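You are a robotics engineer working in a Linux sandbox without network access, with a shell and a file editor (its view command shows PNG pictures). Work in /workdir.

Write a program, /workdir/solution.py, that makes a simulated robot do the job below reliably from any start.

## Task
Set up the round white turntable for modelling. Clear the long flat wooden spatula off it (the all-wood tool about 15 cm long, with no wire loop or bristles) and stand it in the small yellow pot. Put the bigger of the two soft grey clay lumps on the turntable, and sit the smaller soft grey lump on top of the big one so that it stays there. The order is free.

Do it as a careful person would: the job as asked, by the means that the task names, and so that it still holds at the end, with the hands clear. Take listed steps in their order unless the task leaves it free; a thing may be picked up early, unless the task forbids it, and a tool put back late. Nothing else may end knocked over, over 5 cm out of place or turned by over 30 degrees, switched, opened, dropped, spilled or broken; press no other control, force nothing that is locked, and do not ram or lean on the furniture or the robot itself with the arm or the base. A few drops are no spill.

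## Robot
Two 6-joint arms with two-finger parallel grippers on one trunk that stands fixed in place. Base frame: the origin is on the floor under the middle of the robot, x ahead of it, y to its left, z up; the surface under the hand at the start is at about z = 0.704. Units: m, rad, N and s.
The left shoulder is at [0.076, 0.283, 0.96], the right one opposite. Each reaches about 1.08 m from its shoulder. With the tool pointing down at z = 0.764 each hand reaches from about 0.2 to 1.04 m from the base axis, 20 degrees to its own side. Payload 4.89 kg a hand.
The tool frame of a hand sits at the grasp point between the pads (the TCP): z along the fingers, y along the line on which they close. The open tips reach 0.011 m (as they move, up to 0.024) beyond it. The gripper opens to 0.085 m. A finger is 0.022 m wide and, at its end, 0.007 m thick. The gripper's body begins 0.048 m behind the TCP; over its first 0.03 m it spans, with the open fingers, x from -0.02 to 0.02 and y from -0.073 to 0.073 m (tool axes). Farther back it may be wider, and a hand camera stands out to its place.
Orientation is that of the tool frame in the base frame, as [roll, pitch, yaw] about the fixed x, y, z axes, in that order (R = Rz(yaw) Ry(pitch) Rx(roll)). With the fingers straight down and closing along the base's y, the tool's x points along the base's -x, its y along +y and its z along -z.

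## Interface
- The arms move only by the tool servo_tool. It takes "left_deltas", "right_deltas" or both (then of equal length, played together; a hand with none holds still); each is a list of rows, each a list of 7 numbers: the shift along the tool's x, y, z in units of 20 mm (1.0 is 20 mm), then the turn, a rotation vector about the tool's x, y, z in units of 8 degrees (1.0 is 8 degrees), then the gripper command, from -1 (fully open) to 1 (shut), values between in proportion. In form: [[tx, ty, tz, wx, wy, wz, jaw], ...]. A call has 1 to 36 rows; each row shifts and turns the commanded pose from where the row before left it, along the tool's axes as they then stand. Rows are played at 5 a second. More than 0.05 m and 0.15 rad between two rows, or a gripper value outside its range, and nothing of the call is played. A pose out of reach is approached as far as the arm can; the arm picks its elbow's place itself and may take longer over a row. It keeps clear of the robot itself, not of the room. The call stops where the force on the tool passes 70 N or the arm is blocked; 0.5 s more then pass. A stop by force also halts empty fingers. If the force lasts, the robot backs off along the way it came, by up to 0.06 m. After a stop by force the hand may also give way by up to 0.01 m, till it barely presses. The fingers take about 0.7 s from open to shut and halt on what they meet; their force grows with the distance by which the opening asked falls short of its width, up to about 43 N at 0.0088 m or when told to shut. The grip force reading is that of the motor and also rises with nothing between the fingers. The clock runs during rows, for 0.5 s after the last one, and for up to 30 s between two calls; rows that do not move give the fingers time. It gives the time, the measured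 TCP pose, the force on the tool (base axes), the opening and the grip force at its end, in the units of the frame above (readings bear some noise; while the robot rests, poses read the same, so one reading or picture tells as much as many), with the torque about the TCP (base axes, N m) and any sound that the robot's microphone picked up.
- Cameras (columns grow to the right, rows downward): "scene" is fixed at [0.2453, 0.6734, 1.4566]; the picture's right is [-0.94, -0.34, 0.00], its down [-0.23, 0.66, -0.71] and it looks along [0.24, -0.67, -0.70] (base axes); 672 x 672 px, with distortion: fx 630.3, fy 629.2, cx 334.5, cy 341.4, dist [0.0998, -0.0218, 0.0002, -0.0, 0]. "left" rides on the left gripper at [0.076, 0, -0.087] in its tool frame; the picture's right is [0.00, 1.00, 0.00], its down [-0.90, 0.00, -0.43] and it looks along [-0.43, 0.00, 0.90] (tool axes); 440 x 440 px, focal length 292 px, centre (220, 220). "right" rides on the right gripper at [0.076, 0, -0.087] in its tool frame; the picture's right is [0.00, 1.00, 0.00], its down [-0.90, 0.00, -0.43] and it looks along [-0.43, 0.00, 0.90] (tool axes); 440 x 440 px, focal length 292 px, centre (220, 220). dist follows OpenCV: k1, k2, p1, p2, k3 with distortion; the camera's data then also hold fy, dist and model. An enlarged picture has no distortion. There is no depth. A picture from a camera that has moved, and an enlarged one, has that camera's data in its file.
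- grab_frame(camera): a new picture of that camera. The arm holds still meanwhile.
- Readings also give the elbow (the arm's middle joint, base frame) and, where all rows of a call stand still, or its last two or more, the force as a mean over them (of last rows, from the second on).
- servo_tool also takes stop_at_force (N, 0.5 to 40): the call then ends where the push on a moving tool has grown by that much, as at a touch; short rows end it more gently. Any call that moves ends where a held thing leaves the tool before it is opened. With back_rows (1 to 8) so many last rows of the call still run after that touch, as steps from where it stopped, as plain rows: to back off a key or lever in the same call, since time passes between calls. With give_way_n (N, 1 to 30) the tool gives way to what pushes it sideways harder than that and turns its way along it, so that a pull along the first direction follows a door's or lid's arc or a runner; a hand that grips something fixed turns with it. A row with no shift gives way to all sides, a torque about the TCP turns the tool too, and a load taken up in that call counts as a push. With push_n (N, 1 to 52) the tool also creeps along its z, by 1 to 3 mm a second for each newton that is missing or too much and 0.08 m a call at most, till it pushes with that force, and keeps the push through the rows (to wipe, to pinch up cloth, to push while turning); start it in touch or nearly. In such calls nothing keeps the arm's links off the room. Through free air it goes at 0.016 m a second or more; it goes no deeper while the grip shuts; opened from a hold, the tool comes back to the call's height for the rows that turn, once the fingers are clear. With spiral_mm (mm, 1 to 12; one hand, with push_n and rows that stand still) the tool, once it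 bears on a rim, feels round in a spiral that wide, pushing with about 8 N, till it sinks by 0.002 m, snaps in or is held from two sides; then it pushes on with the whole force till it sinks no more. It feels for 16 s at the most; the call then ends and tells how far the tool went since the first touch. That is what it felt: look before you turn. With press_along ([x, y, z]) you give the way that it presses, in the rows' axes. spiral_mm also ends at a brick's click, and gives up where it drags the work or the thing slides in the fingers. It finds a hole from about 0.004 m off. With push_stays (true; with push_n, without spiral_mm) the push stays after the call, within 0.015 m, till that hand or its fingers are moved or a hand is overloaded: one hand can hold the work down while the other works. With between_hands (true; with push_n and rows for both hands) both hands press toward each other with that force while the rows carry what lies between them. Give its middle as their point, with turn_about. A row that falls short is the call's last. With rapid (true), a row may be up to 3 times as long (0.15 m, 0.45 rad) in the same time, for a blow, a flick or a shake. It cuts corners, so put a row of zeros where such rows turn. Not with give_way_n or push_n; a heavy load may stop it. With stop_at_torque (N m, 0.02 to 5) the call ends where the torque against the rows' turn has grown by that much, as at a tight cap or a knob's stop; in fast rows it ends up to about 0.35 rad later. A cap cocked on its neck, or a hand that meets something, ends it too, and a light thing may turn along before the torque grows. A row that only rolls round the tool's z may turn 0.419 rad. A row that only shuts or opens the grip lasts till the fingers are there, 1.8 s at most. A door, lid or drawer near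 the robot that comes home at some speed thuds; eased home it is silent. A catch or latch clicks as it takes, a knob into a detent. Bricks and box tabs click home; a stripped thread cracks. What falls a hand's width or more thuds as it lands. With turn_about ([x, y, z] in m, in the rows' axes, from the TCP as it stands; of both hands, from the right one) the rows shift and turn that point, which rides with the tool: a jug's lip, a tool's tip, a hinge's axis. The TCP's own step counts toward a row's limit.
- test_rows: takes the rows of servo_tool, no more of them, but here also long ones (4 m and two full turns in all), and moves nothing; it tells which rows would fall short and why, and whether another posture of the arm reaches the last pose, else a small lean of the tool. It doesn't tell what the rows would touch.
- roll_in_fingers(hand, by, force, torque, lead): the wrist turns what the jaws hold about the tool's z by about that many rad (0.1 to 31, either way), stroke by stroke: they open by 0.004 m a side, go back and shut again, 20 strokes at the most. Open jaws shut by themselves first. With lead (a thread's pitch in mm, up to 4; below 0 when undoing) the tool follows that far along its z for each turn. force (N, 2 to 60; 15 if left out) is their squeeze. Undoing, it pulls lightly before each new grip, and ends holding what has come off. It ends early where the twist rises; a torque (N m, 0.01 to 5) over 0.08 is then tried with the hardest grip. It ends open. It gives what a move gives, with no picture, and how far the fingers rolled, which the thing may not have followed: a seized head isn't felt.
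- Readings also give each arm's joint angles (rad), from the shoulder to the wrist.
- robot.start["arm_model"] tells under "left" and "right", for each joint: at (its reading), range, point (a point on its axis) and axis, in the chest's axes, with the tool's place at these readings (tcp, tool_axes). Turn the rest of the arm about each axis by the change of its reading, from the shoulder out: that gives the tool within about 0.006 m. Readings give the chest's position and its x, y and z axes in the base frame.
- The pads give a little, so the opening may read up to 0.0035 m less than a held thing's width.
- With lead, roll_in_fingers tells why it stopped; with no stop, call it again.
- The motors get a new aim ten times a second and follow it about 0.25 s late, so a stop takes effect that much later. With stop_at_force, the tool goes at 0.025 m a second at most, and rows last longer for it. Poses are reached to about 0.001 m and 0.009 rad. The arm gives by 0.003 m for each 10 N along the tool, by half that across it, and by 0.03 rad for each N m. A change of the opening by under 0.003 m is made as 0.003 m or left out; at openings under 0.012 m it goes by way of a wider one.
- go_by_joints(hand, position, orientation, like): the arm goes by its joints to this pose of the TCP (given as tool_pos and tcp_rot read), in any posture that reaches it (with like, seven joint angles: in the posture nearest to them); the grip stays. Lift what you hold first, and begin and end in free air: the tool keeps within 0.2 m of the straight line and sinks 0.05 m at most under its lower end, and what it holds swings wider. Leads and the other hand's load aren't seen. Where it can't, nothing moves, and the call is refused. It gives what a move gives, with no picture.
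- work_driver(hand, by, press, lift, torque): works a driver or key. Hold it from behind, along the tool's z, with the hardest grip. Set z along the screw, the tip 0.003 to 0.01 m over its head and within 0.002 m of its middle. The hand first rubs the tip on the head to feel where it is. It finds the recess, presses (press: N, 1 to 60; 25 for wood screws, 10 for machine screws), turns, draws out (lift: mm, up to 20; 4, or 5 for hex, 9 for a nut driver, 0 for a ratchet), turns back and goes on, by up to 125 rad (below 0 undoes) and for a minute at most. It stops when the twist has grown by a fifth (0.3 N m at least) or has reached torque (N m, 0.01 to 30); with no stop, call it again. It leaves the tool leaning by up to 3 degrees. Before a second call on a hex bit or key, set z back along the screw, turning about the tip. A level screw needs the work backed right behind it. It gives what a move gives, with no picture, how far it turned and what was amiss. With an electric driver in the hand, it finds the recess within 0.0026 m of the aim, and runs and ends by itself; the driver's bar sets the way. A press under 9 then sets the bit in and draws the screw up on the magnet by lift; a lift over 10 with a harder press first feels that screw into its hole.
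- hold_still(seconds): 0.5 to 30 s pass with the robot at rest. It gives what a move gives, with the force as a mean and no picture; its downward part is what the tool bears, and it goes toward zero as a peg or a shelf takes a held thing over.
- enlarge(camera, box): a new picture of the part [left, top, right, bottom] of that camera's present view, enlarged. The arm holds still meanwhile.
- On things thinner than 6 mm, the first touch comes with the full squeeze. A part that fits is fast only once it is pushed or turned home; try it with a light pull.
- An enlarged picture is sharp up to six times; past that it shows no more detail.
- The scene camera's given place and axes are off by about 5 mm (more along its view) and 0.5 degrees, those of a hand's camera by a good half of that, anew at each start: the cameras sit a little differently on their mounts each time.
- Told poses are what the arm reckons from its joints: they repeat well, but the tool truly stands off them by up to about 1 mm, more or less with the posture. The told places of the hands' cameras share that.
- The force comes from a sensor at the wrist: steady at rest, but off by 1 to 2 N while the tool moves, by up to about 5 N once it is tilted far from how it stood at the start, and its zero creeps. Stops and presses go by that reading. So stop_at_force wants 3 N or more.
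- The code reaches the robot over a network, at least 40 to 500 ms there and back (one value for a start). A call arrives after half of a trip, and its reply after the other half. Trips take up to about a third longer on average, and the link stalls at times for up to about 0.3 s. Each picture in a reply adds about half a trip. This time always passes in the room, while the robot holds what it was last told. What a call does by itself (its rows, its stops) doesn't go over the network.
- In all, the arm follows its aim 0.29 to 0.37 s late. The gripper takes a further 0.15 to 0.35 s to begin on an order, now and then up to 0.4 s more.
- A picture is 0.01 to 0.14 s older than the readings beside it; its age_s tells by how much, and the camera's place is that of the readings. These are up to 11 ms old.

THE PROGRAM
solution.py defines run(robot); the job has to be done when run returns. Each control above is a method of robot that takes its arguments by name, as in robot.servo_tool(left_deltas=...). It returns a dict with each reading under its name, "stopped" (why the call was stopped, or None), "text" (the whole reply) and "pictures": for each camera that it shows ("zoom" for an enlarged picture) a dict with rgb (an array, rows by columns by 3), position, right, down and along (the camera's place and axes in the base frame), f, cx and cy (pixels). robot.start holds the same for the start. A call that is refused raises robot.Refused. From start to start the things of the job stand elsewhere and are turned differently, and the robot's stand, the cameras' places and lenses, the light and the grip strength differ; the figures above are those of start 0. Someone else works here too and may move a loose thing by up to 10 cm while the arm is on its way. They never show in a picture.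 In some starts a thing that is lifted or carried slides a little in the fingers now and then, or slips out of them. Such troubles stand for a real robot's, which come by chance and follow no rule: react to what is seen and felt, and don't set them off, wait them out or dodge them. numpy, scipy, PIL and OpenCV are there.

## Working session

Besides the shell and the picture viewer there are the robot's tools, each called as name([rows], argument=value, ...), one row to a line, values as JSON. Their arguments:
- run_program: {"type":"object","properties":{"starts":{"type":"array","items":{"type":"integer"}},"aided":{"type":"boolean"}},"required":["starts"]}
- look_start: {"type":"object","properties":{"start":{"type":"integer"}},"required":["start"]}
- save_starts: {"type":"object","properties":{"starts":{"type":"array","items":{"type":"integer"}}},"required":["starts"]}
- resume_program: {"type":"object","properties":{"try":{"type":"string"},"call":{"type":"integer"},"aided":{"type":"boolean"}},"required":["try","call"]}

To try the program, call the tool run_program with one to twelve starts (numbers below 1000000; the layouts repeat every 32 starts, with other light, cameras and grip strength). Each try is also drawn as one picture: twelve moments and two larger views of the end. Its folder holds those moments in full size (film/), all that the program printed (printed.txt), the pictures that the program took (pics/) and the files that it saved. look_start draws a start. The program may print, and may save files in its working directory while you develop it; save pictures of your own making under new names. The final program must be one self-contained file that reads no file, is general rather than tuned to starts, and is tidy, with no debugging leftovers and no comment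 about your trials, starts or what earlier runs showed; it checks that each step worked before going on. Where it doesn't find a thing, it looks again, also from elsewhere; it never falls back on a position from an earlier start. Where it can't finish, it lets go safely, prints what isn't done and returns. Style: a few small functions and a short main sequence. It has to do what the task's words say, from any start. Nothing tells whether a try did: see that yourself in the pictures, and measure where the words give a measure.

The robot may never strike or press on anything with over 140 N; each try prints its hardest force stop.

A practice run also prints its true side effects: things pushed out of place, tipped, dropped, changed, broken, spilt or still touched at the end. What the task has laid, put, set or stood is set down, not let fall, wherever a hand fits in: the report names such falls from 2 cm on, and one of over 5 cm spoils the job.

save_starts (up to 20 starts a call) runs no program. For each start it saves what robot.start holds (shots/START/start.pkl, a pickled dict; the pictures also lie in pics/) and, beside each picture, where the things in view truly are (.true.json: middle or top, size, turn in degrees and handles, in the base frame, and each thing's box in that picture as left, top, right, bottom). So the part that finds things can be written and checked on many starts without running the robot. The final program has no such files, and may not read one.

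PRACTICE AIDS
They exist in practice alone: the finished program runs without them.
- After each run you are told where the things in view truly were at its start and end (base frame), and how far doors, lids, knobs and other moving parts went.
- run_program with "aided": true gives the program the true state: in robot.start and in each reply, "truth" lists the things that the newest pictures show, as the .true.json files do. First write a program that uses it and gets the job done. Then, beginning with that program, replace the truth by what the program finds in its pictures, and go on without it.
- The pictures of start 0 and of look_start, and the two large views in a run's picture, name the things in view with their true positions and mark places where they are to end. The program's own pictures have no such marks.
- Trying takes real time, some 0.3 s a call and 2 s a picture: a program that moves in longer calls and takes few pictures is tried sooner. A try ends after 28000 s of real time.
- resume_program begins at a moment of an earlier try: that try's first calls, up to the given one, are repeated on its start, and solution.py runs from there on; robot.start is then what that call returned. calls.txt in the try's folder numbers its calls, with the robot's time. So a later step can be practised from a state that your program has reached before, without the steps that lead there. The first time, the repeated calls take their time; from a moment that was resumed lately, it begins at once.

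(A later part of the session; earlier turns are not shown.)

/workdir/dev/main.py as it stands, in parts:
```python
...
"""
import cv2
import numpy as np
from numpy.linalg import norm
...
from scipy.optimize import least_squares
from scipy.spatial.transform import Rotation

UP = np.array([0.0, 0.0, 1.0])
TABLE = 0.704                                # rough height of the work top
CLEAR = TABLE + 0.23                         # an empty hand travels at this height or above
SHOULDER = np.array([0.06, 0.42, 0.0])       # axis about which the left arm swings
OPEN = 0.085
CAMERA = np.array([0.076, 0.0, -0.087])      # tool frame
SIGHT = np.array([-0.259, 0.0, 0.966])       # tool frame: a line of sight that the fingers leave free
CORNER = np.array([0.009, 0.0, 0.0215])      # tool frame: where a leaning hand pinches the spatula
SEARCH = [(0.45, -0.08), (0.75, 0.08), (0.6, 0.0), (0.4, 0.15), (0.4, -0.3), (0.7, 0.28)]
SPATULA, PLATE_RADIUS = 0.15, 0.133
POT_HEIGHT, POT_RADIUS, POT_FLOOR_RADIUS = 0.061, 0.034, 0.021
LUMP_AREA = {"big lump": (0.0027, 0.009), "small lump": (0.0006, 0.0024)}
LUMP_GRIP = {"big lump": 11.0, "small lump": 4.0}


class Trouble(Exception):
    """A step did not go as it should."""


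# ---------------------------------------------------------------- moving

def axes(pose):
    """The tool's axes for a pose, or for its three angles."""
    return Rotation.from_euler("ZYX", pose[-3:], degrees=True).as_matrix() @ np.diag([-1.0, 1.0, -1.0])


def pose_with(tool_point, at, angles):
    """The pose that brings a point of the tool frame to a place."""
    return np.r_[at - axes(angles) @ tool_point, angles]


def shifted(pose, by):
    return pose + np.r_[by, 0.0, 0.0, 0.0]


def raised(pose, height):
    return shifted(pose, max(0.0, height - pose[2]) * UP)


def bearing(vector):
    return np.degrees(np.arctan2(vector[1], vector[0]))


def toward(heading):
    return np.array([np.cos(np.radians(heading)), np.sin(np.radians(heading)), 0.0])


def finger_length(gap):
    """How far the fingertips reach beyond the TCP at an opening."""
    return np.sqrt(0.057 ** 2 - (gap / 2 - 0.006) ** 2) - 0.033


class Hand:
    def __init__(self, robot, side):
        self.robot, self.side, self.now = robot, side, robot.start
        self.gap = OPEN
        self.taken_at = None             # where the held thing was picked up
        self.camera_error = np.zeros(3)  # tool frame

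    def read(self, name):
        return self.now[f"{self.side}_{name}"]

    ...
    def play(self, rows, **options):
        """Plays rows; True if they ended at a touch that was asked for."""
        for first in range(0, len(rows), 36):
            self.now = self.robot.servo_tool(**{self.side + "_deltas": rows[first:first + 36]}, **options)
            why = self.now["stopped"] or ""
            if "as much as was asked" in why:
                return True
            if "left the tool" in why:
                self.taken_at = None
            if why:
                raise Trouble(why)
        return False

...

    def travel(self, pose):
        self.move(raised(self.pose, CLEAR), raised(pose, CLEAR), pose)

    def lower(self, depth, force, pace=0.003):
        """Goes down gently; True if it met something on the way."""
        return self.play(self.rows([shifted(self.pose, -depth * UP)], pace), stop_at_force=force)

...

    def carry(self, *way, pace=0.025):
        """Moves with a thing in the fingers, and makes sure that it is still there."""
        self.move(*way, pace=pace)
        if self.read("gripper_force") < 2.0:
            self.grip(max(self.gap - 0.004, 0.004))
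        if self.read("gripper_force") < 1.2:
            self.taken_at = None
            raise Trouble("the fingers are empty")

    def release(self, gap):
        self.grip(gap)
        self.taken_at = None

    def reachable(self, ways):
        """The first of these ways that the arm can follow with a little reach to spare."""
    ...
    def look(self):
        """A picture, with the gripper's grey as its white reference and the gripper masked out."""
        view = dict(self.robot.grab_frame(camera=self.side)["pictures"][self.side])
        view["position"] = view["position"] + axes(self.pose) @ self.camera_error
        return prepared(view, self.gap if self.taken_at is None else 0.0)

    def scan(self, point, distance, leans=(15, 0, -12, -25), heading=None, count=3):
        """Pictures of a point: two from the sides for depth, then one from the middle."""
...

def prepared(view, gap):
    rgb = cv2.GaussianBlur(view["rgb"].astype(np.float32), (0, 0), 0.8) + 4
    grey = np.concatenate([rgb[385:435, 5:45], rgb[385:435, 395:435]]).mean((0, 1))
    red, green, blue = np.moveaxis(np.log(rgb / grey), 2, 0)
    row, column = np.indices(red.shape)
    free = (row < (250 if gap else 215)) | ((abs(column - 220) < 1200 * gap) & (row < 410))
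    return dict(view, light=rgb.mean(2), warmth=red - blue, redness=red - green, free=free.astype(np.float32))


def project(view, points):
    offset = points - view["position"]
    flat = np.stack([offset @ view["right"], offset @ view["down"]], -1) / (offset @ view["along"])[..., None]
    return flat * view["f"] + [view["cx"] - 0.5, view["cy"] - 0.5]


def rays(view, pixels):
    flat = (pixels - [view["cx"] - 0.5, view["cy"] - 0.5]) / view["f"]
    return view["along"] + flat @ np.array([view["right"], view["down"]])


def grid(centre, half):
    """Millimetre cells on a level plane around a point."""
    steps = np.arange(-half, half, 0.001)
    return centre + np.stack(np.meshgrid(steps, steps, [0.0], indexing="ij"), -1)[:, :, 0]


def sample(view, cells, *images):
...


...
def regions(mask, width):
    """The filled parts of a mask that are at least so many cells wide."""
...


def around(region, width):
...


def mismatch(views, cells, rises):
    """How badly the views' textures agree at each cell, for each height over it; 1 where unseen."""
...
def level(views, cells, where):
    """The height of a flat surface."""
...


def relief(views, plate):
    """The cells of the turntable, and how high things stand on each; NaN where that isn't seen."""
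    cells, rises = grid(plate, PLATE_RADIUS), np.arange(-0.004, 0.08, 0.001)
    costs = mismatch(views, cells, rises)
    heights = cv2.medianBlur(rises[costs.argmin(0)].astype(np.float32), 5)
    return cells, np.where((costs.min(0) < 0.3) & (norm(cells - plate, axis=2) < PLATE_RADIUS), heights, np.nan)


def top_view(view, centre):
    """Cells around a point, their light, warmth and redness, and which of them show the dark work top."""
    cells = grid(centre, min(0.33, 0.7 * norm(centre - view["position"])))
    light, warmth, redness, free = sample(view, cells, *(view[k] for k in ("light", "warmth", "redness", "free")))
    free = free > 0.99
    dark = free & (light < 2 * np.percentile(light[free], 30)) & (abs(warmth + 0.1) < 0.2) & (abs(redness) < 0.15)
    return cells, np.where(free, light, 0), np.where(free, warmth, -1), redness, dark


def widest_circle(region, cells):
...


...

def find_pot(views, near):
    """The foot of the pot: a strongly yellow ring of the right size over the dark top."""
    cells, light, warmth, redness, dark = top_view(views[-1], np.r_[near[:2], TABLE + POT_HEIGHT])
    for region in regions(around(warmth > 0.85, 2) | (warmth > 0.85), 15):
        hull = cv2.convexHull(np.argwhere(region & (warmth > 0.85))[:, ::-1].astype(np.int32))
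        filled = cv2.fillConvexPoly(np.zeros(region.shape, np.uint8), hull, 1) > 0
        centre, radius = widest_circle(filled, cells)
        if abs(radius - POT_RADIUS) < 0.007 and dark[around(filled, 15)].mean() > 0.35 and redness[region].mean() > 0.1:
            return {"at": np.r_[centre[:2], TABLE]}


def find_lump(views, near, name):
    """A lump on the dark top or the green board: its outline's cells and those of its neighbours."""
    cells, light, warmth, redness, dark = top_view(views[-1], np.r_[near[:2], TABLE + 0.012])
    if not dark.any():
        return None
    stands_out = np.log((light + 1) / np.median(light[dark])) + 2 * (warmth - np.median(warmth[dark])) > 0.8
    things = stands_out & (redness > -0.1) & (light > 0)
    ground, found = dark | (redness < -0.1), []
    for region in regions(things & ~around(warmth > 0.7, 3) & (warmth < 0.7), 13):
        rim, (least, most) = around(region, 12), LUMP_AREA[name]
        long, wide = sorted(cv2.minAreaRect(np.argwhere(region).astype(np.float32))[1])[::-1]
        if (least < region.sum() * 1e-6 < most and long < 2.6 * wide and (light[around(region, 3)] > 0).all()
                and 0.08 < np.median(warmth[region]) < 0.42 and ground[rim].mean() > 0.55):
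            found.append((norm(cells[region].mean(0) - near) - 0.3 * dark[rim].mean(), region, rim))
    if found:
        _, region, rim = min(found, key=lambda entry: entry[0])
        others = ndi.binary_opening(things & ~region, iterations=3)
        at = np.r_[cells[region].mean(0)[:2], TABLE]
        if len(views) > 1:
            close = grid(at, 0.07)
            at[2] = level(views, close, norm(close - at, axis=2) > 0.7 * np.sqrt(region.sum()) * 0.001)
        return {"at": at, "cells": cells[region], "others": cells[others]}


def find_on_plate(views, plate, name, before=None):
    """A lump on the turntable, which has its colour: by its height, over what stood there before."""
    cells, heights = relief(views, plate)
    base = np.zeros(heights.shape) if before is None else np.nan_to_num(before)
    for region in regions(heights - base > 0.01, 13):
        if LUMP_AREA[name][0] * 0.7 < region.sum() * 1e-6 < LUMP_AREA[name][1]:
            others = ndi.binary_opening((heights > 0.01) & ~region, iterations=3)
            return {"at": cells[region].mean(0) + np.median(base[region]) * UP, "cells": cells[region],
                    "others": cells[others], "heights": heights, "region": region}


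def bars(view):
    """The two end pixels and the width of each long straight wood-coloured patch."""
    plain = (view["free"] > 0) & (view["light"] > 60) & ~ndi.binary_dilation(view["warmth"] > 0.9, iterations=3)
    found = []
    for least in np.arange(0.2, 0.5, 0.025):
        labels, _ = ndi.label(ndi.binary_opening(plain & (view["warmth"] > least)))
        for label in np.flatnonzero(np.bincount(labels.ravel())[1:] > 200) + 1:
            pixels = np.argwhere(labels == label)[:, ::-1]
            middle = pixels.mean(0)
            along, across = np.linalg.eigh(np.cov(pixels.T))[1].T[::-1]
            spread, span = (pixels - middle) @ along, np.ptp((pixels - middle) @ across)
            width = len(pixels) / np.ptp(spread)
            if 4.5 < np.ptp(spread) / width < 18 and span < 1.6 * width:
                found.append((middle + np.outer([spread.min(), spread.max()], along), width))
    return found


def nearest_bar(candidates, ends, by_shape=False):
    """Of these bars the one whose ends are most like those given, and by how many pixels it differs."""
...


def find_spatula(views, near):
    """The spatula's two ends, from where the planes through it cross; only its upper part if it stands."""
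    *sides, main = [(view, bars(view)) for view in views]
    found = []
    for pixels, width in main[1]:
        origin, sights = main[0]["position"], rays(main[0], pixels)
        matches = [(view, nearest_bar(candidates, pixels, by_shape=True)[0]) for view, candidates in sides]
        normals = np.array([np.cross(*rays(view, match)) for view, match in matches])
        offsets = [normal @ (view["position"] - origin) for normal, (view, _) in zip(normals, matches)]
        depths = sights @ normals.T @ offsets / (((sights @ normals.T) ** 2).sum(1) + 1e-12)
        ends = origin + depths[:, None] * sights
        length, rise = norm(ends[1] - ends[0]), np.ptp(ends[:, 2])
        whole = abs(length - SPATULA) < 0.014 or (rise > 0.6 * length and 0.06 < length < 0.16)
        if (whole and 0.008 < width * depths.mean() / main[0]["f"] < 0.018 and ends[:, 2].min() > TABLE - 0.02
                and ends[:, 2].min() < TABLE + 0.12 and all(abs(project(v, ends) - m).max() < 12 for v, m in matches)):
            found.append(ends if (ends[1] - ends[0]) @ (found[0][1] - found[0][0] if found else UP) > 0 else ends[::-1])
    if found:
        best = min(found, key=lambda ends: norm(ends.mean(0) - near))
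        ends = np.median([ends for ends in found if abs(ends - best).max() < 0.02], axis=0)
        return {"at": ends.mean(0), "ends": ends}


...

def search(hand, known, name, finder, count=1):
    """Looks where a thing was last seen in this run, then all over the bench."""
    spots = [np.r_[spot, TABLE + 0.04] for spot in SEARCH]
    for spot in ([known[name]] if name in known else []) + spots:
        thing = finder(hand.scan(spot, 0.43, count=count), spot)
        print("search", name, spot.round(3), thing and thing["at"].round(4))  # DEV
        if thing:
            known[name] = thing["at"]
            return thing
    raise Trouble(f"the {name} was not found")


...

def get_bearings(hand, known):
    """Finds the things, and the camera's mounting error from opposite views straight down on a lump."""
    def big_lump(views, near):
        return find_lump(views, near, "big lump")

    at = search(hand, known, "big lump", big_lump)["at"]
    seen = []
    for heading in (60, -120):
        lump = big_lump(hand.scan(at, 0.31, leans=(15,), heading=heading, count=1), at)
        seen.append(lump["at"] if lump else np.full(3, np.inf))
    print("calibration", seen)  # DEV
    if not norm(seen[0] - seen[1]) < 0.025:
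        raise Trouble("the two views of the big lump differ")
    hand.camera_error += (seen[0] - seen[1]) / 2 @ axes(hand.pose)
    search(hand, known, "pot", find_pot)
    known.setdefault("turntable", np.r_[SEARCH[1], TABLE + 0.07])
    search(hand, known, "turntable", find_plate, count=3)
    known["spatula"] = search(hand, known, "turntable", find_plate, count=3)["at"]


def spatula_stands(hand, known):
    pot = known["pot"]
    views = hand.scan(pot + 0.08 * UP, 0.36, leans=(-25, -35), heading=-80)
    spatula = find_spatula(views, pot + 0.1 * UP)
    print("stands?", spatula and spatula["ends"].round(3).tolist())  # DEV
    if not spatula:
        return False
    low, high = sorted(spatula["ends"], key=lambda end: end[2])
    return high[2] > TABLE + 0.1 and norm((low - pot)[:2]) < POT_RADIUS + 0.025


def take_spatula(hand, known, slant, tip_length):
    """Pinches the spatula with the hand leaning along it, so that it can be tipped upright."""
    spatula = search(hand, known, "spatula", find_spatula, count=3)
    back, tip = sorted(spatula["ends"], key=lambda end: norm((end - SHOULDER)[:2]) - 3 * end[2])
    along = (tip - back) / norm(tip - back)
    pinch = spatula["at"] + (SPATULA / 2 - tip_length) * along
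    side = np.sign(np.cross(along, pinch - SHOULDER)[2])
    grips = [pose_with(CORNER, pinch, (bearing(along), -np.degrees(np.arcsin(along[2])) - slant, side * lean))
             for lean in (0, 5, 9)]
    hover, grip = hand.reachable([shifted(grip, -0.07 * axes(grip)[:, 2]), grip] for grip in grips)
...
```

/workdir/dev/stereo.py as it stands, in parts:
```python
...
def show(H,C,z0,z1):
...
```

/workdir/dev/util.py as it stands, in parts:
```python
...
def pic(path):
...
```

View /workdir/dev/v.png

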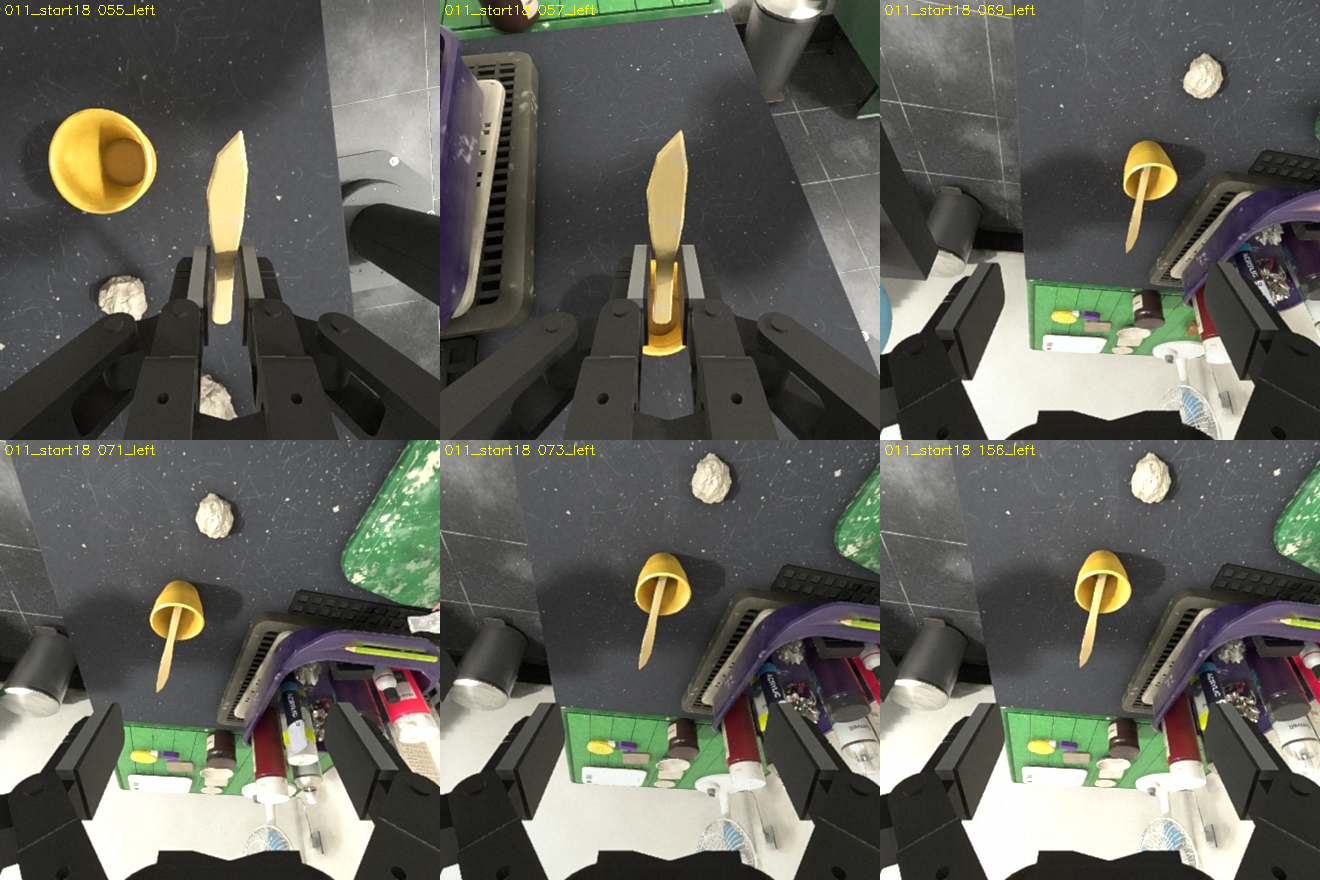

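```bash
cd /workdir && cp dev/main.py dev/main_v1.py && grep "#6[0-6] t\|#5[6-9] t" runs/011_start8/printed.txt | cut -c1-120; python3 - <<'E'
import re
s=open('dev/main.py').read()
def rep(a,b):
    global s
    assert s.count(a)==1,(s.count(a),a)
    s=s.replace(a,b)
def between(a,b,new):
    global s
    i=s.index(a); j=s.index(b,i) if b else len(s)
    s=s[:i]+new+s[j:]

rep('''LUMP_GRIP = {"big lump": 11.0, "small lump": 4.0}
''','''LUMP_GRIP = {"big lump": 7.5, "small lump": 4.0}
STACK_HEIGHT = 0.046                         # more than the big lump alone, less than both
HOME = np.array([0.55, 0.1, TABLE + 0.27, -30.0, 0.0, 0.0])
PARKED = np.array([0.4, -0.62, TABLE + 0.42, 0.0, 0.0, 0.0])
''')
rep('''        self.camera_error = np.zeros(3)  # tool frame
''','''        self.losses = 0
        self.camera_error = np.zeros(3)  # tool frame
        self.grey = gripper_grey(robot.start["pictures"][side])
''')
between('''            if "left the tool" in why:''','''    def travel(''','''            if "out of reach" in self.now["text"]:
                raise Trouble("the hand fell short of its aim")
            if why and (self.taken_at is not None or "left the tool" not in why):  # clay shifts as it is squeezed
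                raise Trouble(why)
        return False

    def move(self, *way, pace=0.04):
        self.play(self.rows(way, pace))
        if norm((self.pose - way[-1])[:3]) > 0.008:
            raise Trouble("the hand fell short of its aim")

''')
between('''    def carry(''','''    def release(''','''    def holds(self):
        """Whether the thing taken is still in the fingers; tightens a grip that has gone slack."""
        if self.read("gripper_force") < 2.0:
            self.play([[0.0] * 6 + [min(1.0, 1 - 2 * (self.gap - 0.004) / OPEN)]])
        return self.read("gripper_force") > 1.2 and self.read("opening") > 0.002

    def carry(self, *way, pace=0.025):
        self.move(*way, pace=pace)
        if not self.holds():
            raise Trouble("the fingers are empty")

''')
rep('''            self.play([[0.0] * 6 + [min(1.0, 1 - 2 * (self.gap - 0.004) / OPEN)]])
''','''            self.grip(self.gap - 0.004)
''')
rep('''        self.grip(gap)
        self.taken_at = None
''','''        self.taken_at = None
        self.grip(gap)
''')
rep('''        """A picture, with the gripper's grey as its white reference and the gripper masked out."""
''','')
rep('return prepared(view, self.gap if self.taken_at is None else 0.0)','return prepared(view, self.grey, self.gap if self.taken_at is None else 0.0)')
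between('def prepared(','def project(','''def gripper_grey(view):
    """The colour of the open gripper in the picture's lower corners: the white reference."""
    return np.concatenate([view["rgb"][385:435, 5:45], view["rgb"][385:435, 395:435]]).mean((0, 1)) + 4


def prepared(view, grey, gap):
    """Adds a picture's light, its colours, and which pixels the gripper and its load leave free."""
    rgb = cv2.GaussianBlur(view["rgb"].astype(np.float32), (0, 0), 0.8) + 4
    red, green, blue = np.moveaxis(np.log(rgb / grey.astype(np.float32)), 2, 0)
    row, column = np.indices(red.shape)
    if gap:
        free = (row < 250) | ((abs(column - 220) < 1200 * gap) & (row < 410))
    else:
        free = (row < 215) | ((abs(column - 220) > 105) & (row < 295))
    return dict(view, light=rgb.mean(2), glare=rgb[..., 0] > 245, warmth=red - blue, redness=red - green,
                free=free.astype(np.float32))


''')
between('def relief(','def top_view(','''def relief(views, centre, radius):
    """The cells of a level disc, and how high things stand on each; NaN where that isn't seen."""
    cells, rises = grid(centre, radius), np.arange(-0.004, 0.08, 0.001)
    costs = mismatch(views, cells, rises)
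    heights = cv2.medianBlur(rises[costs.argmin(0)].astype(np.float32), 5)
    return cells, np.where((costs.min(0) < 0.3) & (norm(cells - centre, axis=2) < radius), heights, np.nan)


def mass_centre(cells, heights):
    """The middle of the matter that stands on these cells, at the cells' level."""
    return np.average(cells, axis=0, weights=np.clip(np.nan_to_num(heights), 0.002, STACK_HEIGHT))


''')
between('def find_pot(','def find_lump(','''def find_pot(views, near):
    """The foot of the pot: a yellow disc of the right size, its rim maybe washed out, over the dark top."""
    cells, light, warmth, redness, dark = top_view(views[-1], np.r_[near[:2], TABLE + POT_HEIGHT])
    for core in regions((warmth > 0.85) & (redness > 0.05), 15):
        pale = around(core, 25) & ((warmth > 0.2) | (light > 200)) & (redness > -0.1)
        whole = next(region for region in regions(core | pale, 15) if (region & core).any())
        centre, radius = widest_circle(whole, cells)
        if abs(radius - POT_RADIUS) < 0.006 and dark[around(whole, 15)].mean() > 0.35:
            return {"at": np.r_[centre[:2], TABLE]}


''')
between('''    if found:
        _, region, rim''','def bars(','''    if found:
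        region = min(found, key=lambda entry: entry[0])[1]
        outline, others = cells[region], cells[ndi.binary_opening(things & ~region, iterations=3)]
        at = np.r_[outline.mean(0)[:2], TABLE]
        if len(views) > 1:
            close = grid(at, 0.07)
            at[2] = level(views, close, norm(close - at, axis=2) > 0.7 * np.sqrt(region.sum()) * 0.001)
            close, heights = relief(views, at, 0.07)
            inside = KDTree(outline[:, :2]).query(close[..., :2])[0] < 0.001
            at = mass_centre(close[inside], heights[inside])
        return {"at": at, "cells": outline, "others": others}


def find_on_plate(views, plate, name, before=None):
    """A lump on the turntable, which has its colour: by its height, over what stood there before."""
    cells, heights = relief(views, plate, PLATE_RADIUS)
    base = np.zeros(heights.shape) if before is None else np.nan_to_num(before)
    for region in regions(heights - base > 0.01, 13):
        if LUMP_AREA[name][0] * 0.7 < region.sum() * 1e-6 < LUMP_AREA[name][1]:
            others = ndi.binary_opening((heights > 0.01) & ~region, iterations=3)
            return {"at": mass_centre(cells[region], heights[region]) + np.median(base[region]) * UP,
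                    "cells": cells[region], "others": cells[others], "heights": heights, "region": region}


''')
rep("found.append((norm(cells[region].mean(0) - near) - 0.3 * dark[rim].mean(), region, rim))","found.append((norm(cells[region].mean(0) - near) - 0.3 * dark[rim].mean(), region))")
rep("0.08 < np.median(warmth[region]) < 0.42","0.03 < np.median(warmth[region]) < 0.42")
rep("from scipy.spatial.transform import Rotation","from scipy.spatial import KDTree\nfrom scipy.spatial.transform import Rotation")
rep("if 4.5 < np.ptp(spread) / width < 18 and","if 4.5 < np.ptp(spread) / width < 30 and")
between('def find_spatula(','def search(','''def in_pot(view, ends):
    """Whether a bar rises steeply out of something yellow."""
    low, high = ends[np.argsort(ends[:, 2])]
    if high[2] < TABLE + 0.1 or high[2] - low[2] < 0.6 * norm(high - low):
        return False
    foot = low + (high - low) * (TABLE + 0.025 - low[2]) / (high[2] - low[2])
    return (sample(view, grid(foot, 0.015), view["warmth"])[0] > 0.7).mean() > 0.35


def find_spatula(views, near):
    """The spatula's two ends, from where the planes through it cross; only its upper part if it stands."""
    *sides, (middle, candidates) = [(view, bars(view)) for view in views]
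    found = []
    for pixels, width in candidates:
        origin, sights = middle["position"], rays(middle, pixels)
        matches = [(view, nearest_bar(others, pixels, by_shape=True)[0]) for view, others in sides]
        normals = np.array([np.cross(*rays(view, match)) for view, match in matches])
        offsets = [normal @ (view["position"] - origin) for normal, (view, _) in zip(normals, matches)]
        depths = sights @ normals.T @ offsets / (((sights @ normals.T) ** 2).sum(1) + 1e-12)
        ends = origin + depths[:, None] * sights
        if (0.005 < width * depths.mean() / middle["f"] < 0.018 and TABLE - 0.02 < ends[:, 2].min() < TABLE + 0.12
                and all(abs(project(view, ends) - match).max() < 12 for view, match in matches)):
            if in_pot(middle, ends):
                return {"at": ends.mean(0), "ends": ends, "stands": True}
            if abs(norm(ends[1] - ends[0]) - SPATULA) < 0.014:
                found.append(ends)
    if found:
        best = min(found, key=lambda ends: norm(ends.mean(0) - near))
        alike = [pair for ends in found for pair in (ends, ends[::-1]) if abs(pair - best).max() < 0.02]
        return {"at": np.median(alike, axis=0).mean(0), "ends": np.median(alike, axis=0), "stands": False}


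def spatula_in_hand(hand, view):
    """The held spatula's pitch in the tool frame and its far end there, from the rows that it spans."""
    pose, warmth, glare = hand.pose, view["warmth"][:, 200:241], view["glare"][:, 200:241]
    pinch_row = round(project(view, pose[:3] + axes(pose) @ CORNER)[1])
    own = np.percentile(warmth[pinch_row - 40:pinch_row].max(1), 50)
    wood = ((warmth > 0.6 * own) | (glare & (warmth > 0.1))) & (warmth < own + 0.4)
    labels, _ = ndi.label(ndi.binary_opening(wood))
    rows = np.flatnonzero((labels == np.bincount(labels.ravel(), labels.ravel() > 0).argmax()).any(1))[[0, -1]]

    def ends(angle, length):
        return CORNER + np.outer([length - SPATULA, length], [-np.cos(np.radians(angle)), 0, np.sin(np.radians(angle))])

    def misfit(guess):
        seen = project(view, pose[:3] + ends(*guess) @ axes(pose).T)[:, 1]
        return np.r_[seen - rows, 0.2 * (guess[0] - SLANT), 200 * (guess[1] - TIP_LENGTH)]

    fit = least_squares(misfit, [SLANT, TIP_LENGTH], x_scale=[1, 0.001])
    note("in hand", rows, fit.x.round(3), fit.fun.round(1), round(float(own), 2))  # DEV
    if own < 0.25 or abs(fit.fun[:2]).max() > 6 or not 5 < fit.x[0] < 75 or not 0.075 < fit.x[1] < 0.14:
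        raise Trouble("the spatula has shifted too far in the fingers")
    return fit.x[0], ends(*fit.x)[1]


''')
rep('''SPATULA, PLATE_RADIUS = 0.15, 0.133
''','''SPATULA, PLATE_RADIUS = 0.15, 0.133
SLANT, TIP_LENGTH = 25.0, 0.095              # the pinched spatula's pitch, and its length beyond the pinch
''')
between('def get_bearings(',None,'''def get_bearings(hand, known):
    """Finds the things, and the camera's mounting error from opposite views straight down on a lump."""
    def big_lump(views, near):
        return find_lump(views, near, "big lump")

    at = search(hand, known, "big lump", big_lump)["at"]
    seen = [big_lump(hand.scan(at, 0.31, leans=(15,), heading=heading, count=1), at) for heading in (60, -120)]
    note("calibration", [lump and lump["at"] for lump in seen])  # DEV
    if not all(seen) or norm(seen[0]["at"] - seen[1]["at"]) > 0.025:
        raise Trouble("the two views of the big lump differ")
    hand.camera_error += (seen[0]["at"] - seen[1]["at"]) / 2 @ axes(hand.pose)
    search(hand, known, "pot", find_pot)
    known["spatula"] = search(hand, known, "turntable", find_plate, count=3, spots=SEARCH[1:])["at"]
    return True


def take_spatula(hand, spatula):
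    """Pinches the spatula with the hand leaning along it, so that it can be tipped upright."""
    back, tip = sorted(spatula["ends"], key=lambda end: norm((end - SHOULDER)[:2]) - 3 * end[2])
    along = (tip - back) * [1, 1, abs(tip[2] - back[2]) > 0.008] / norm(tip - back)
    pinch = spatula["at"] + (SPATULA / 2 - TIP_LENGTH) * along
    side = np.sign(np.cross(along, pinch - SHOULDER)[2])
    grips = [pose_with(CORNER, pinch, (bearing(along), -np.degrees(np.arcsin(along[2])) - SLANT, side * lean))
             for lean in (0, 5, 9)]
    hover, grip = hand.reachable([shifted(grip, -0.07 * axes(grip)[:, 2]), grip] for grip in grips)
    note("spatula", spatula["ends"].round(4).tolist(), grip.round(3))  # DEV
    hand.gap = 0.045
    hand.travel(hover)
    view = hand.look()
    if nearest_bar(bars(view), project(view, spatula["ends"]))[1] > 20:
        raise Trouble("the spatula is no longer where it was")
    hand.gap = 0.028
    if hand.play(hand.rows([shifted(grip, 0.014 * UP)], 0.005), stop_at_force=5):
        raise Trouble("something is in the way")
    if hand.lower(0.022, 4):
        hand.move(shifted(hand.pose, 0.0007 * UP))
    hand.grip(0.0)
    if not 0.002 < hand.read("opening") < 0.02:
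        raise Trouble("the fingers missed the spatula")
    hand.taken_at = hand.pose
    hand.carry(shifted(hand.pose, 0.03 * UP), pace=0.01)


def watch_pot(hand, known, heading):
    """Brings the spatula beside the pot, for a picture that shows both."""
    for _ in range(3):
        expected = known["pot"]
        watch = pose_with(CAMERA + 0.29 * SIGHT, expected + 0.075 * toward(heading + 90), (heading, 15, 0))
        hand.carry(raised(hand.pose, watch[2]), watch)
        view = hand.look()
        pot = find_pot([view], expected)
        note("pot", pot and pot["at"].round(4))  # DEV
        if not pot:
            break
        known["pot"] = pot["at"]
        if norm(pot["at"] - expected) < 0.02:
            return view
    del known["pot"]
    raise Trouble("the pot is no longer where it was")


def check_over_pot(hand, tip):
    """Between the fingers, just past the spatula's far end, the inside of the pot has to show."""
    view = hand.look()
    row = round(project(view, hand.pose[:3] + axes(hand.pose) @ tip)[1])
    note("over pot", row, np.median(view["warmth"][row + 3:row + 15, 205:236].max(1)))  # DEV
    if np.median(view["warmth"][row + 3:row + 15, 205:236].max(1)) < 0.7:
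        raise Trouble("the spatula is not over the pot")


def pot_spatula(hand, known):
    """Stands the held spatula against the pot's wall, where it leans least and its foot stays put."""
    heading, lean = 80.0, 8.0
    pitch, tip = spatula_in_hand(hand, watch_pot(hand, known, heading))
    above = pose_with(tip, known["pot"] + (POT_HEIGHT + 0.015) * UP, (heading, 90 - lean - pitch, 0))
    hand.carry(raised(np.r_[hand.pose[:3], above[3:]], above[2] + 0.02), shifted(above, 0.02 * UP), above)
    check_over_pot(hand, tip)
    if hand.lower(POT_HEIGHT - 0.01, 3, pace=0.005) or not hand.lower(0.04, 3, pace=0.002):
        raise Trouble("the spatula did not reach the pot's floor")
    check_over_pot(hand, tip)
    hand.carry(shifted(hand.pose, 0.001 * UP - POT_FLOOR_RADIUS * toward(heading)), pace=0.004)
    hand.release(hand.read("opening") + 0.007)
    hand.release(0.045)
    hand.move(shifted(hand.pose, -0.08 * axes(hand.pose)[:, 2]), pace=0.02)
    hand.gap, known["spatula"] = OPEN, known["pot"]


def stand_spatula(hand, known):
    """True if the spatula is seen standing in the pot; else it is put there. The other steps work alike."""
    if "pot" not in known:
        search(hand, known, "pot", find_pot)
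    if norm((known["spatula"] - known["pot"])[:2]) < 0.08:
        for heading in (-80, -40):
            views = hand.scan(known["pot"] + 0.08 * UP, 0.32, leans=(-25, -10), heading=heading)
            spatula = find_spatula(views, known["pot"])
            note("stands?", spatula and (spatula["ends"].round(3).tolist(), spatula["stands"]))  # DEV
            if spatula and spatula["stands"]:
                return True
    spatula = search(hand, known, "spatula", find_spatula, count=3)
    if not spatula["stands"]:
        take_spatula(hand, spatula)
        pot_spatula(hand, known)
    return spatula["stands"]


def lump_grip(lump, pot):
    """The heading to take a lump with, its width and the place: the narrow way, clear of its neighbours."""
    offsets, others, options = lump["cells"] - lump["at"], lump["others"] - lump["at"], []
    for heading in range(-150, 91, 3):
        ahead, across = toward(heading), toward(heading + 90)
        span = offsets[abs(offsets @ ahead) < 0.013] @ across
        crowd = ((abs(others @ ahead) < 0.025) & (abs(others @ across) < np.ptp(span) / 2 + 0.035)).sum()
        outermost = lump["at"] + np.array([-0.08 * ahead, 0.06 * across, -0.06 * across])
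        room = norm((outermost - pot)[:, :2], axis=1).min()
        cost = (np.ptp(span) + np.ptp(offsets @ across) + 2e-4 * crowd + max(0.0, 0.08 - room)
                + 10 * max(0.0, np.ptp(span) - 0.081) + 2e-5 * abs(heading + 30))
        options.append((cost, heading, np.ptp(span), lump["at"] + (span.max() + span.min()) / 2 * across))
    return min(options, key=lambda option: option[0])[1:]


def take_lump(hand, known, name, lump):
    """Takes a lump low down, squeezing step by step until the clay bears the grip that it needs."""
    heading, width, at = lump_grip(lump, known["pot"])
    note("take", name, heading, round(width, 4), at.round(4))  # DEV
    hand.gap = min(OPEN, width + 0.025)
    hand.travel(np.r_[at + (0.05 + finger_length(hand.gap)) * UP, heading, 0, 0])
    if "heights" not in lump:
        again = find_lump([hand.look()], at, name)
        note("again", again and (again["cells"].mean(0) - lump["cells"].mean(0)).round(4))  # DEV
        if not again or norm(again["cells"].mean(0) - lump["cells"].mean(0)) > 0.012:
            raise Trouble(f"the {name} is no longer where it was")
    hand.lower(0.055, 4, pace=0.004)
    floor = hand.pose[2] - finger_length(hand.gap)
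    if floor > at[2] + 0.008:
        raise Trouble(f"a finger came down on the {name}")
    for gap in np.arange(width - 0.008, 0.55 * width, -0.004):
        hand.move(np.r_[at[:2], floor + 0.0025 + finger_length(gap), heading, 0, 0])
        hand.grip(gap)
        if hand.read("gripper_force") > LUMP_GRIP[name] + hand.losses:
            break
    hand.taken_at = hand.pose
    hand.carry(shifted(hand.pose, 0.015 * UP), pace=0.004)


def set_down(hand, at, press):
    """Brings the held lump over a place and lowers it until it bears."""
    above = np.r_[at + (0.018 + finger_length(hand.gap)) * UP, hand.pose[3], 0, 0]
    hand.carry(raised(hand.pose, above[2]), raised(above, hand.pose[2]), above)
    if not hand.lower(0.03, press, pace=0.002):
        raise Trouble("the lump met nothing to sit on")
    hand.release(hand.gap + 0.03)
    hand.move(shifted(hand.pose, 0.06 * UP), pace=0.01)
    hand.gap = OPEN


def locate_lump(hand, known, name):
    """A close look at a lump, be it on the turntable or off it."""
    plate, before = known["turntable"], known.get("relief") if name == "small lump" else None

    def on_plate(point):
        return norm((point - plate)[:2]) < PLATE_RADIUS

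    def finder(views, near):
        return (on_plate(near) and find_on_plate(views, plate, name, before)) or find_lump(views, near, name)

    for _ in range(3):
        if name in known:
            at = np.r_[known[name][:2], plate[2] if on_plate(known[name]) else TABLE]
            lump = finder(hand.scan(at, 0.25 if on_plate(at) else 0.31), at)
            note("locate", name, lump and lump["at"].round(4))  # DEV
            if lump:
                known[name] = lump["at"]
                if norm((lump["at"] - at)[:2]) < 0.025:
                    return lump
                continue
        search(hand, known, name, finder, count=3 if name in known else 1)
    raise Trouble(f"the {name} was not found")


def place_big_lump(hand, known):
    lump = locate_lump(hand, known, "big lump")
    if "heights" in lump and norm((lump["at"] - known["turntable"])[:2]) < 0.06:
        known["relief"] = lump["heights"]
        return True
    take_lump(hand, known, "big lump", lump)
    set_down(hand, known["turntable"], 4)
    known["big lump"] = known["turntable"]


def seat_on(lump):
    """The broad crown of a lump."""
    heights, seen = np.nan_to_num(lump["heights"]), np.isfinite(lump["heights"]).astype(float)
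    smooth = ndi.gaussian_filter(heights, 9) / (ndi.gaussian_filter(seen, 9) + 0.02)
    best = smooth[lump["region"]].argmax()
    return lump["cells"][best] + ndi.median_filter(heights, 7)[lump["region"]][best] * UP


def stack_stands(hand, known):
    big = find_on_plate(hand.scan(known["big lump"], 0.25), known["turntable"], "big lump")
    note("stack?", big and (big["at"].round(4), np.nanpercentile(big["heights"][big["region"]], [50, 90, 99]).round(4), (big["heights"] > STACK_HEIGHT).sum()))  # DEV
    return bool(big and regions(big["region"] & (big["heights"] > STACK_HEIGHT), 13))


def place_small_lump(hand, known):
    if "relief" not in known:
        raise Trouble("there is no big lump to sit it on")
    if "small lump" in known and norm((known["small lump"] - known["big lump"])[:2]) < 0.06 and stack_stands(hand, known):
        return True
    take_lump(hand, known, "small lump", locate_lump(hand, known, "small lump"))
    views = hand.scan(known["big lump"] + 0.03 * UP, 0.17, leans=(0, -10))
    big = find_on_plate(views, known["turntable"], "big lump")
    if not big:
        raise Trouble("the big lump is no longer where it was")
    known["relief"] = np.where(np.isnan(big["heights"]), known["relief"], big["heights"])
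    known["big lump"] = big["at"]
    seat = seat_on(big)
    note("seat", seat.round(4), big["at"].round(4))  # DEV
    set_down(hand, seat, 5)
    known["small lump"] = seat


def recover(hand, known, name):
    """Puts back what the hand holds, or notes where it lost it; then opens the hand and lifts it clear."""
    if hand.taken_at is not None and not hand.holds():
        known[name], hand.taken_at = np.r_[hand.pose[:2], TABLE + 0.04], None
        hand.losses += 1
    if hand.taken_at is not None:
        if norm((hand.pose - hand.taken_at)[:3]) > 0.04:
            above = shifted(hand.taken_at, 0.03 * UP)
            hand.move(raised(hand.pose, CLEAR), raised(above, CLEAR), above, pace=0.025)
        hand.lower(0.045, 4)
    hand.release(hand.gap + 0.03)
    hand.move(raised(hand.pose, CLEAR), pace=0.02)
    hand.gap = OPEN
    hand.move(HOME)


def achieve(hand, known, name, step):
    """Repeats a step until it sees its aim met."""
    troubled = False
    for _ in range(8):
        try:
            if troubled:
                recover(hand, known, name)
                troubled = False
            if step(hand, known):
                return True
        except (Trouble, hand.robot.Refused) as trouble:
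            print(f"{name}: {trouble}")
            troubled = True
    with suppress(Trouble, hand.robot.Refused):
        recover(hand, known, name)
    return False


def run(robot):
    idle, hand, known = Hand(robot, "right"), Hand(robot, "left"), {}
    idle.move(raised(idle.pose, TABLE + 0.38), PARKED)
    if not achieve(hand, known, "bearings", get_bearings):
        print("Nothing is done: the things were not all found.")
        return
    steps = [("spatula", stand_spatula), ("big lump", place_big_lump), ("small lump", place_small_lump)]
    done = {name: achieve(hand, known, name, step) for name, step in steps + steps[:1]}  # a last look at the pot
    for name in done:
        print(f"The {name} is in its place." if done[name] else f"Not done: the {name} is not in its place.")
''')
between('def search(','# ------','''def search(hand, known, name, finder, count=1, spots=SEARCH):
    """Looks where a thing was last seen in this run, then all over the bench."""
    for spot in ([known[name]] if name in known else []) + [np.r_[spot, TABLE + 0.04] for spot in spots]:
        thing = finder(hand.scan(spot, 0.43, count=count), spot)
        note("search", name, spot.round(3), thing and thing["at"].round(4))  # DEV
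        if thing:
            known[name] = thing["at"]
            return thing
    raise Trouble(f"the {name} was not found")


''')
rep('import cv2\n','from contextlib import suppress\n\nimport cv2\n')
rep('class Trouble(Exception):','note = print  # DEV\nclass Trouble(Exception):')
open('dev/main.py','w').write(s)
E
cat > dev/wrap.py <<'E'


# ---- dev wrapper
_log = open("log.txt", "w", buffering=1)
_print = print
def note(*a):
    _print(*a, file=_log)
def print(*a):
    _print(*[str(x)[:90] for x in a]); note("!!", *a)
class _Spy:
    NAMES = ("clay lump", "spatula", "yellow pinch")
    def __init__(self, robot):
        self._r, self.start, self.Refused, self._seen, self._n = robot, robot.start, robot.Refused, {}, 0
    def __getattr__(self, name):
        def call(**kw):
            r = getattr(self._r, name)(**kw); self._n += 1
            if name == "servo_tool" and "left_deltas" in kw:
                note(f"    #{self._n} t{r['clock']} {r['left_tool_pos']} o{r['left_opening']} g{r['left_gripper_force']} F{r['left_ft_force']}", (r["stopped"] or "")[:75])
                if "out of reach" in r["text"]: note("    REACH", r["text"][r["text"].index("out of reach"):][:200])
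            if name == "grab_frame":
                note(f"    #{self._n} t{r['clock']} picture")
            for t in r.get("truth") or []:
                if any(n in t["name"] for n in self.NAMES):
                    key = np.r_[t["centre"], t.get("tilt", 0) * 0.001]
                    if t["name"] not in self._seen or abs(self._seen[t["name"]] - key).max() > 0.0015:
                        self._seen[t["name"]] = key
                        note(f"    #{self._n} TRUE", t["name"], t["centre"], *(f"{k}={t[k]}" for k in ("top_z", "yaw", "tilt") if k in t))
            return r
        return call
_run = run
def run(robot):
    _run(_Spy(robot))
E
cat > dev/off.py <<'E'
import sys; sys.path.insert(0,'/workdir/dev')
from util import pic
import main as M, numpy as np, cv2, time, glob
from main import *
def V(run,n,gap=0.085):
    d=glob.glob(f'/workdir/runs/{run}')[0]
    return prepared(pic(f'{d}/pics/{int(n):03d}_left'),gripper_grey(pic(f'{d}/pics/000_left')),gap)
def nums(run):
    return [int(f[-12:-9]) for f in sorted(glob.glob(f'/workdir/runs/{run}/pics/*_left.png'))]
class H:
    "a stand-in hand whose pose comes from the picture's camera data"
    def __init__(s,v):
        c,sn=0.9026,0.4305
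        z=c*v['along']-sn*v['down']; y=v['right']; x=np.cross(y,z)
        R=np.stack([x,y,z],1)
        s.pose=np.r_[v['position']-R@CAMERA,(Rotation.from_matrix(R)*Rotation.from_euler('y',np.pi)).as_euler('ZYX',degrees=True)]
E
cat > dev/t2.py <<'E'
from off import *
pot=np.array([0.495,-0.29,0.704])
for run,n,g in (('011_start3',79,0),('011_start3',84,0),('011_start18',55,0),('011_start18',138,0),('011_start3',16,.085),('011_start8',16,.085),('011_start18',15,.085),('011_start3',5,.085),('011_start18',5,.085)):
    v=V(run,n,g); print(run,n,find_pot([v],pot))
    if not g: print(H(v).pose.round(3), spatula_in_hand(H(v),v))
for ns in ((69,71,73),(152,154,156),(122,124,127),(80,82,85)):
    s=find_spatula([V('011_start18',n) for n in ns],pot); print(ns,s and (s['ends'].round(3).tolist(),s['stands']))
for run,ns in (('011_start3',(40,42,45)),('011_start3',(62,64,66)),('011_start8',(39,41,44)),('011_start8',(63,65,67)),('011_start18',(38,40,42))):
    s=find_spatula([V(run,n) for n in ns],np.array([.828,.047,.78])); print(ns,s and (s['ends'].round(3).tolist(),s['stands']))
for run,n in (('011_start3',158),('011_start18',213),('011_start8',139)):
    l=find_lump([V(run,n,0.065)],np.array([.525,-.17,.704]),'small lump'); print(l and l['at'])
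for run,ns in (('011_start3',(94,96,98)),('011_start8',(82,84,86)),('011_start18',(159,161,164))):
    t=time.time(); l=find_lump([V(run,n) for n in ns],np.array([0.49,-0.047,0.704]),'big lump'); print(l['at'],lump_grip(l,pot),time.time()-t)
for run,ns in (('011_start3',(152,154,156)),('011_start8',(132,134,136))):
    t=time.time(); l=find_lump([V(run,n) for n in ns],np.array([.525,-.17,.704]),'small lump'); print(l['at'],lump_grip(l,pot),time.time()-t)
for ns in ((120,123,125),(161,163,165)):
    big=find_on_plate([V('011_start8',n) for n in ns],np.array([.828,.047,.779]),'big lump')
    print(big['at'], np.nanpercentile(big["heights"][big["region"]], [50, 90, 99]).round(4), (big["heights"] > STACK_HEIGHT).sum(), len(regions(big["region"] & (big["heights"] > STACK_HEIGHT), 13)))
E
cd dev; python3 t2.py
```

```text
    #56 t67.1 [0.7877, 0.0413, 1.0915] o0.0853 g0.1 F[-0.9, 0.2, -1.7] 
    #59 t72.0 [0.8336, -0.0594, 0.861] o0.0452 g0.1 F[1.5, 0.8, -0.9] 
    #61 t73.7 [0.8546, -0.0356, 0.8123] o0.0283 g0.2 F[1.1, 0.9, -1.1] 
    #62 t75.5 [0.8547, -0.0357, 0.8047] o0.0283 g0.1 F[0.9, 1.1, -0.8] stopped in row 6 (left hand): the force on the to
    #63 t76.6 [0.8547, -0.0357, 0.8048] o0.0283 g0.1 F[1.1, 1.0, -1.0] 
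    #64 t82.4 [0.8548, -0.036, 0.8054] o0.006 g2.8 F[1.2, 0.9, -0.6] 
    #65 t83.8 [0.8548, -0.036, 0.8053] o0.0239 g0.0 F[1.1, 1.0, -1.4] 
    #66 t85.5 [0.8547, -0.0356, 0.933] o0.0239 g0.1 F[0.4, 1.2, -1.2] 
011_start3 79 {'at': array([ 0.49607599, -0.28840788,  0.704     ])}
in hand [141 311] [30.847  0.089] [ 0.1  0.2  1.2 -1.3] 0.45
[ 0.427 -0.223  0.861 80.251 14.815  0.364] (np.float64(30.84739416056314), array([-0.06704373,  0.        ,  0.06691646]))
011_start3 84 None
in hand [141 310] [31.213  0.088] [ 0.1  0.2  1.2 -1.4] 0.44
[ 0.352 -0.208  0.861 79.926 14.846  0.249] (np.float64(31.213458260748194), array([-0.06644889,  0.        ,  0.06721769]))
011_start18 55 {'at': array([ 0.49212458, -0.29060756,  0.704     ])}
in hand [132 322] [26.284  0.089] [ 0.1  0.1  0.3 -1.1] 0.41
[ 0.425 -0.225  0.858 79.457 14.77   0.095] (np.float64(26.28418563681035), array([-0.07121655,  0.        ,  0.06111794]))
011_start18 138 {'at': array([ 0.49240446, -0.2905012 ,  0.704     ])}
in hand [191 343] [22.994  0.114] [-0.3 -0.2 -0.4  3.9] 0.46
[ 0.428 -0.226  0.86  79.685 14.841 -0.125] (np.float64(22.994105298606108), array([-0.09624797,  0.        ,  0.06616233]))
011_start3 16 {'at': array([ 0.49315168, -0.28853125,  0.704     ])}
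011_start8 16 {'at': array([ 0.49070002, -0.28362498,  0.704     ])}
011_start18 15 {'at': array([ 0.49675756, -0.28536009,  0.704     ])}
011_start3 5 {'at': array([ 0.49113498, -0.28721713,  0.704     ])}
011_start18 5 {'at': array([ 0.49470444, -0.28440399,  0.704     ])}
(69, 71, 73) None
(152, 154, 156) ([[0.493, -0.302, 0.769], [0.483, -0.364, 0.82]], True)
(122, 124, 127) ([[0.496, -0.285, 0.73], [0.482, -0.362, 0.826]], True)
(80, 82, 85) None
(40, 42, 45) ([[0.78, 0.062, 0.782], [0.918, 0.005, 0.78]], False)
(62, 64, 66) ([[0.795, 0.134, 0.781], [0.916, 0.05, 0.782]], False)
(39, 41, 44) ([[0.934, 0.039, 0.779], [0.82, -0.051, 0.776]], False)
(63, 65, 67) ([[0.917, 0.037, 0.779], [0.819, -0.076, 0.77]], False)
(38, 40, 42) ([[0.898, 0.183, 0.778], [0.894, 0.033, 0.784]], False)
[ 0.52401614 -0.172448    0.704     ]
[ 0.52545222 -0.16817055  0.704     ]
[ 0.52221115 -0.16946681  0.704     ]
[ 0.48938333 -0.05579249  0.702     ] (-45, np.float64(0.07707463914933374), array([ 0.49250744, -0.05266838,  0.702     ])) 0.5493814945220947
[ 0.48826262 -0.05229607  0.702     ] (-45, np.float64(0.07707463914933374), array([ 0.4911163 , -0.04944239,  0.702     ])) 0.5533692836761475
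[ 0.49150064 -0.05128655  0.704     ] (-45, np.float64(0.07707463914933374), array([ 0.49432274, -0.04846445,  0.704     ])) 0.5599429607391357
[ 0.52331279 -0.17295159  0.703     ] (-57, np.float64(0.03961476348168386), array([ 0.52324016, -0.17299876,  0.703     ])) 0.5905284881591797
[ 0.52246891 -0.16958975  0.702     ] (-48, np.float64(0.03983976896788925), array([ 0.52233838, -0.16970728,  0.702     ])) 0.5720579624176025
[0.83150413 0.04197334 0.779     ] [0.024 0.033 0.036] 0 0
[0.82203208 0.04761102 0.779     ] [0.028 0.059 0.061] 956 1
```

```bash
cd /workdir/dev; cat > t2.py <<'E'
from off import *
v=V('011_start3',79,0)
for r in range(250,336,5): print(r,v['rgb'][r,216],v['warmth'][r,216].round(2),v['redness'][r,216].round(2))
ims=[cv2.resize(V(r,n,0)['rgb'][230:350,180:260,::-1],None,fx=4,fy=4,interpolation=0) for r,n in (('011_start3',79),('011_start18',55),('011_start18',57))]
vs=[V('011_start18',n) for n in (69,71,73)]
for v in vs:
    print([(b.round().tolist(),round(w,1)) for b,w in bars(v)])
ims.append(cv2.resize(np.clip(vs[2]['warmth'][100:260,160:280]*250,0,255).astype(np.uint8)[...,None].repeat(3,2),None,fx=3,fy=3,interpolation=0))
cv2.imwrite('v.png',np.hstack(ims))
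E
python3 t2.py
```

```text
250 [201 173 121] 0.45 0.12
255 [178 153 110] 0.45 0.12
260 [96 79 52] 0.53 0.15
265 [85 70 46] 0.53 0.15
270 [94 78 52] 0.52 0.15
275 [135 113  76] 0.52 0.14
280 [176 149 101] 0.5 0.13
285 [211 184 129] 0.44 0.1
290 [218 196 141] 0.38 0.07
295 [220 201 148] 0.34 0.06
300 [220 201 151] 0.33 0.06
305 [223 205 154] 0.32 0.05
310 [219 203 166] 0.23 0.04
315 [222 206 157] 0.3 0.04
320 [224 208 159] 0.3 0.04
325 [231 217 169] 0.26 0.03
330 [75 74 79] -0.08 -0.01
335 [70 70 74] -0.1 -0.03
[([[267.0, 166.0], [248.0, 252.0]], np.float64(8.2)), ([[267.0, 166.0], [248.0, 251.0]], np.float64(8.1)), ([[267.0, 166.0], [248.0, 251.0]], np.float64(7.9)), ([[267.0, 166.0], [249.0, 250.0]], np.float64(7.8)), ([[266.0, 166.0], [249.0, 250.0]], np.float64(7.6)), ([[266.0, 166.0], [249.0, 249.0]], np.float64(7.3))]
[([[178.0, 166.0], [159.0, 251.0]], np.float64(8.1)), ([[178.0, 166.0], [159.0, 251.0]], np.float64(7.9)), ([[178.0, 166.0], [159.0, 250.0]], np.float64(7.6)), ([[174.0, 192.0], [160.0, 248.0]], np.float64(7.2)), ([[172.0, 203.0], [160.0, 247.0]], np.float64(6.8)), ([[170.0, 207.0], [160.0, 246.0]], np.float64(5.7))]
[([[217.0, 168.0], [203.0, 223.0]], np.float64(6.2))]
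```

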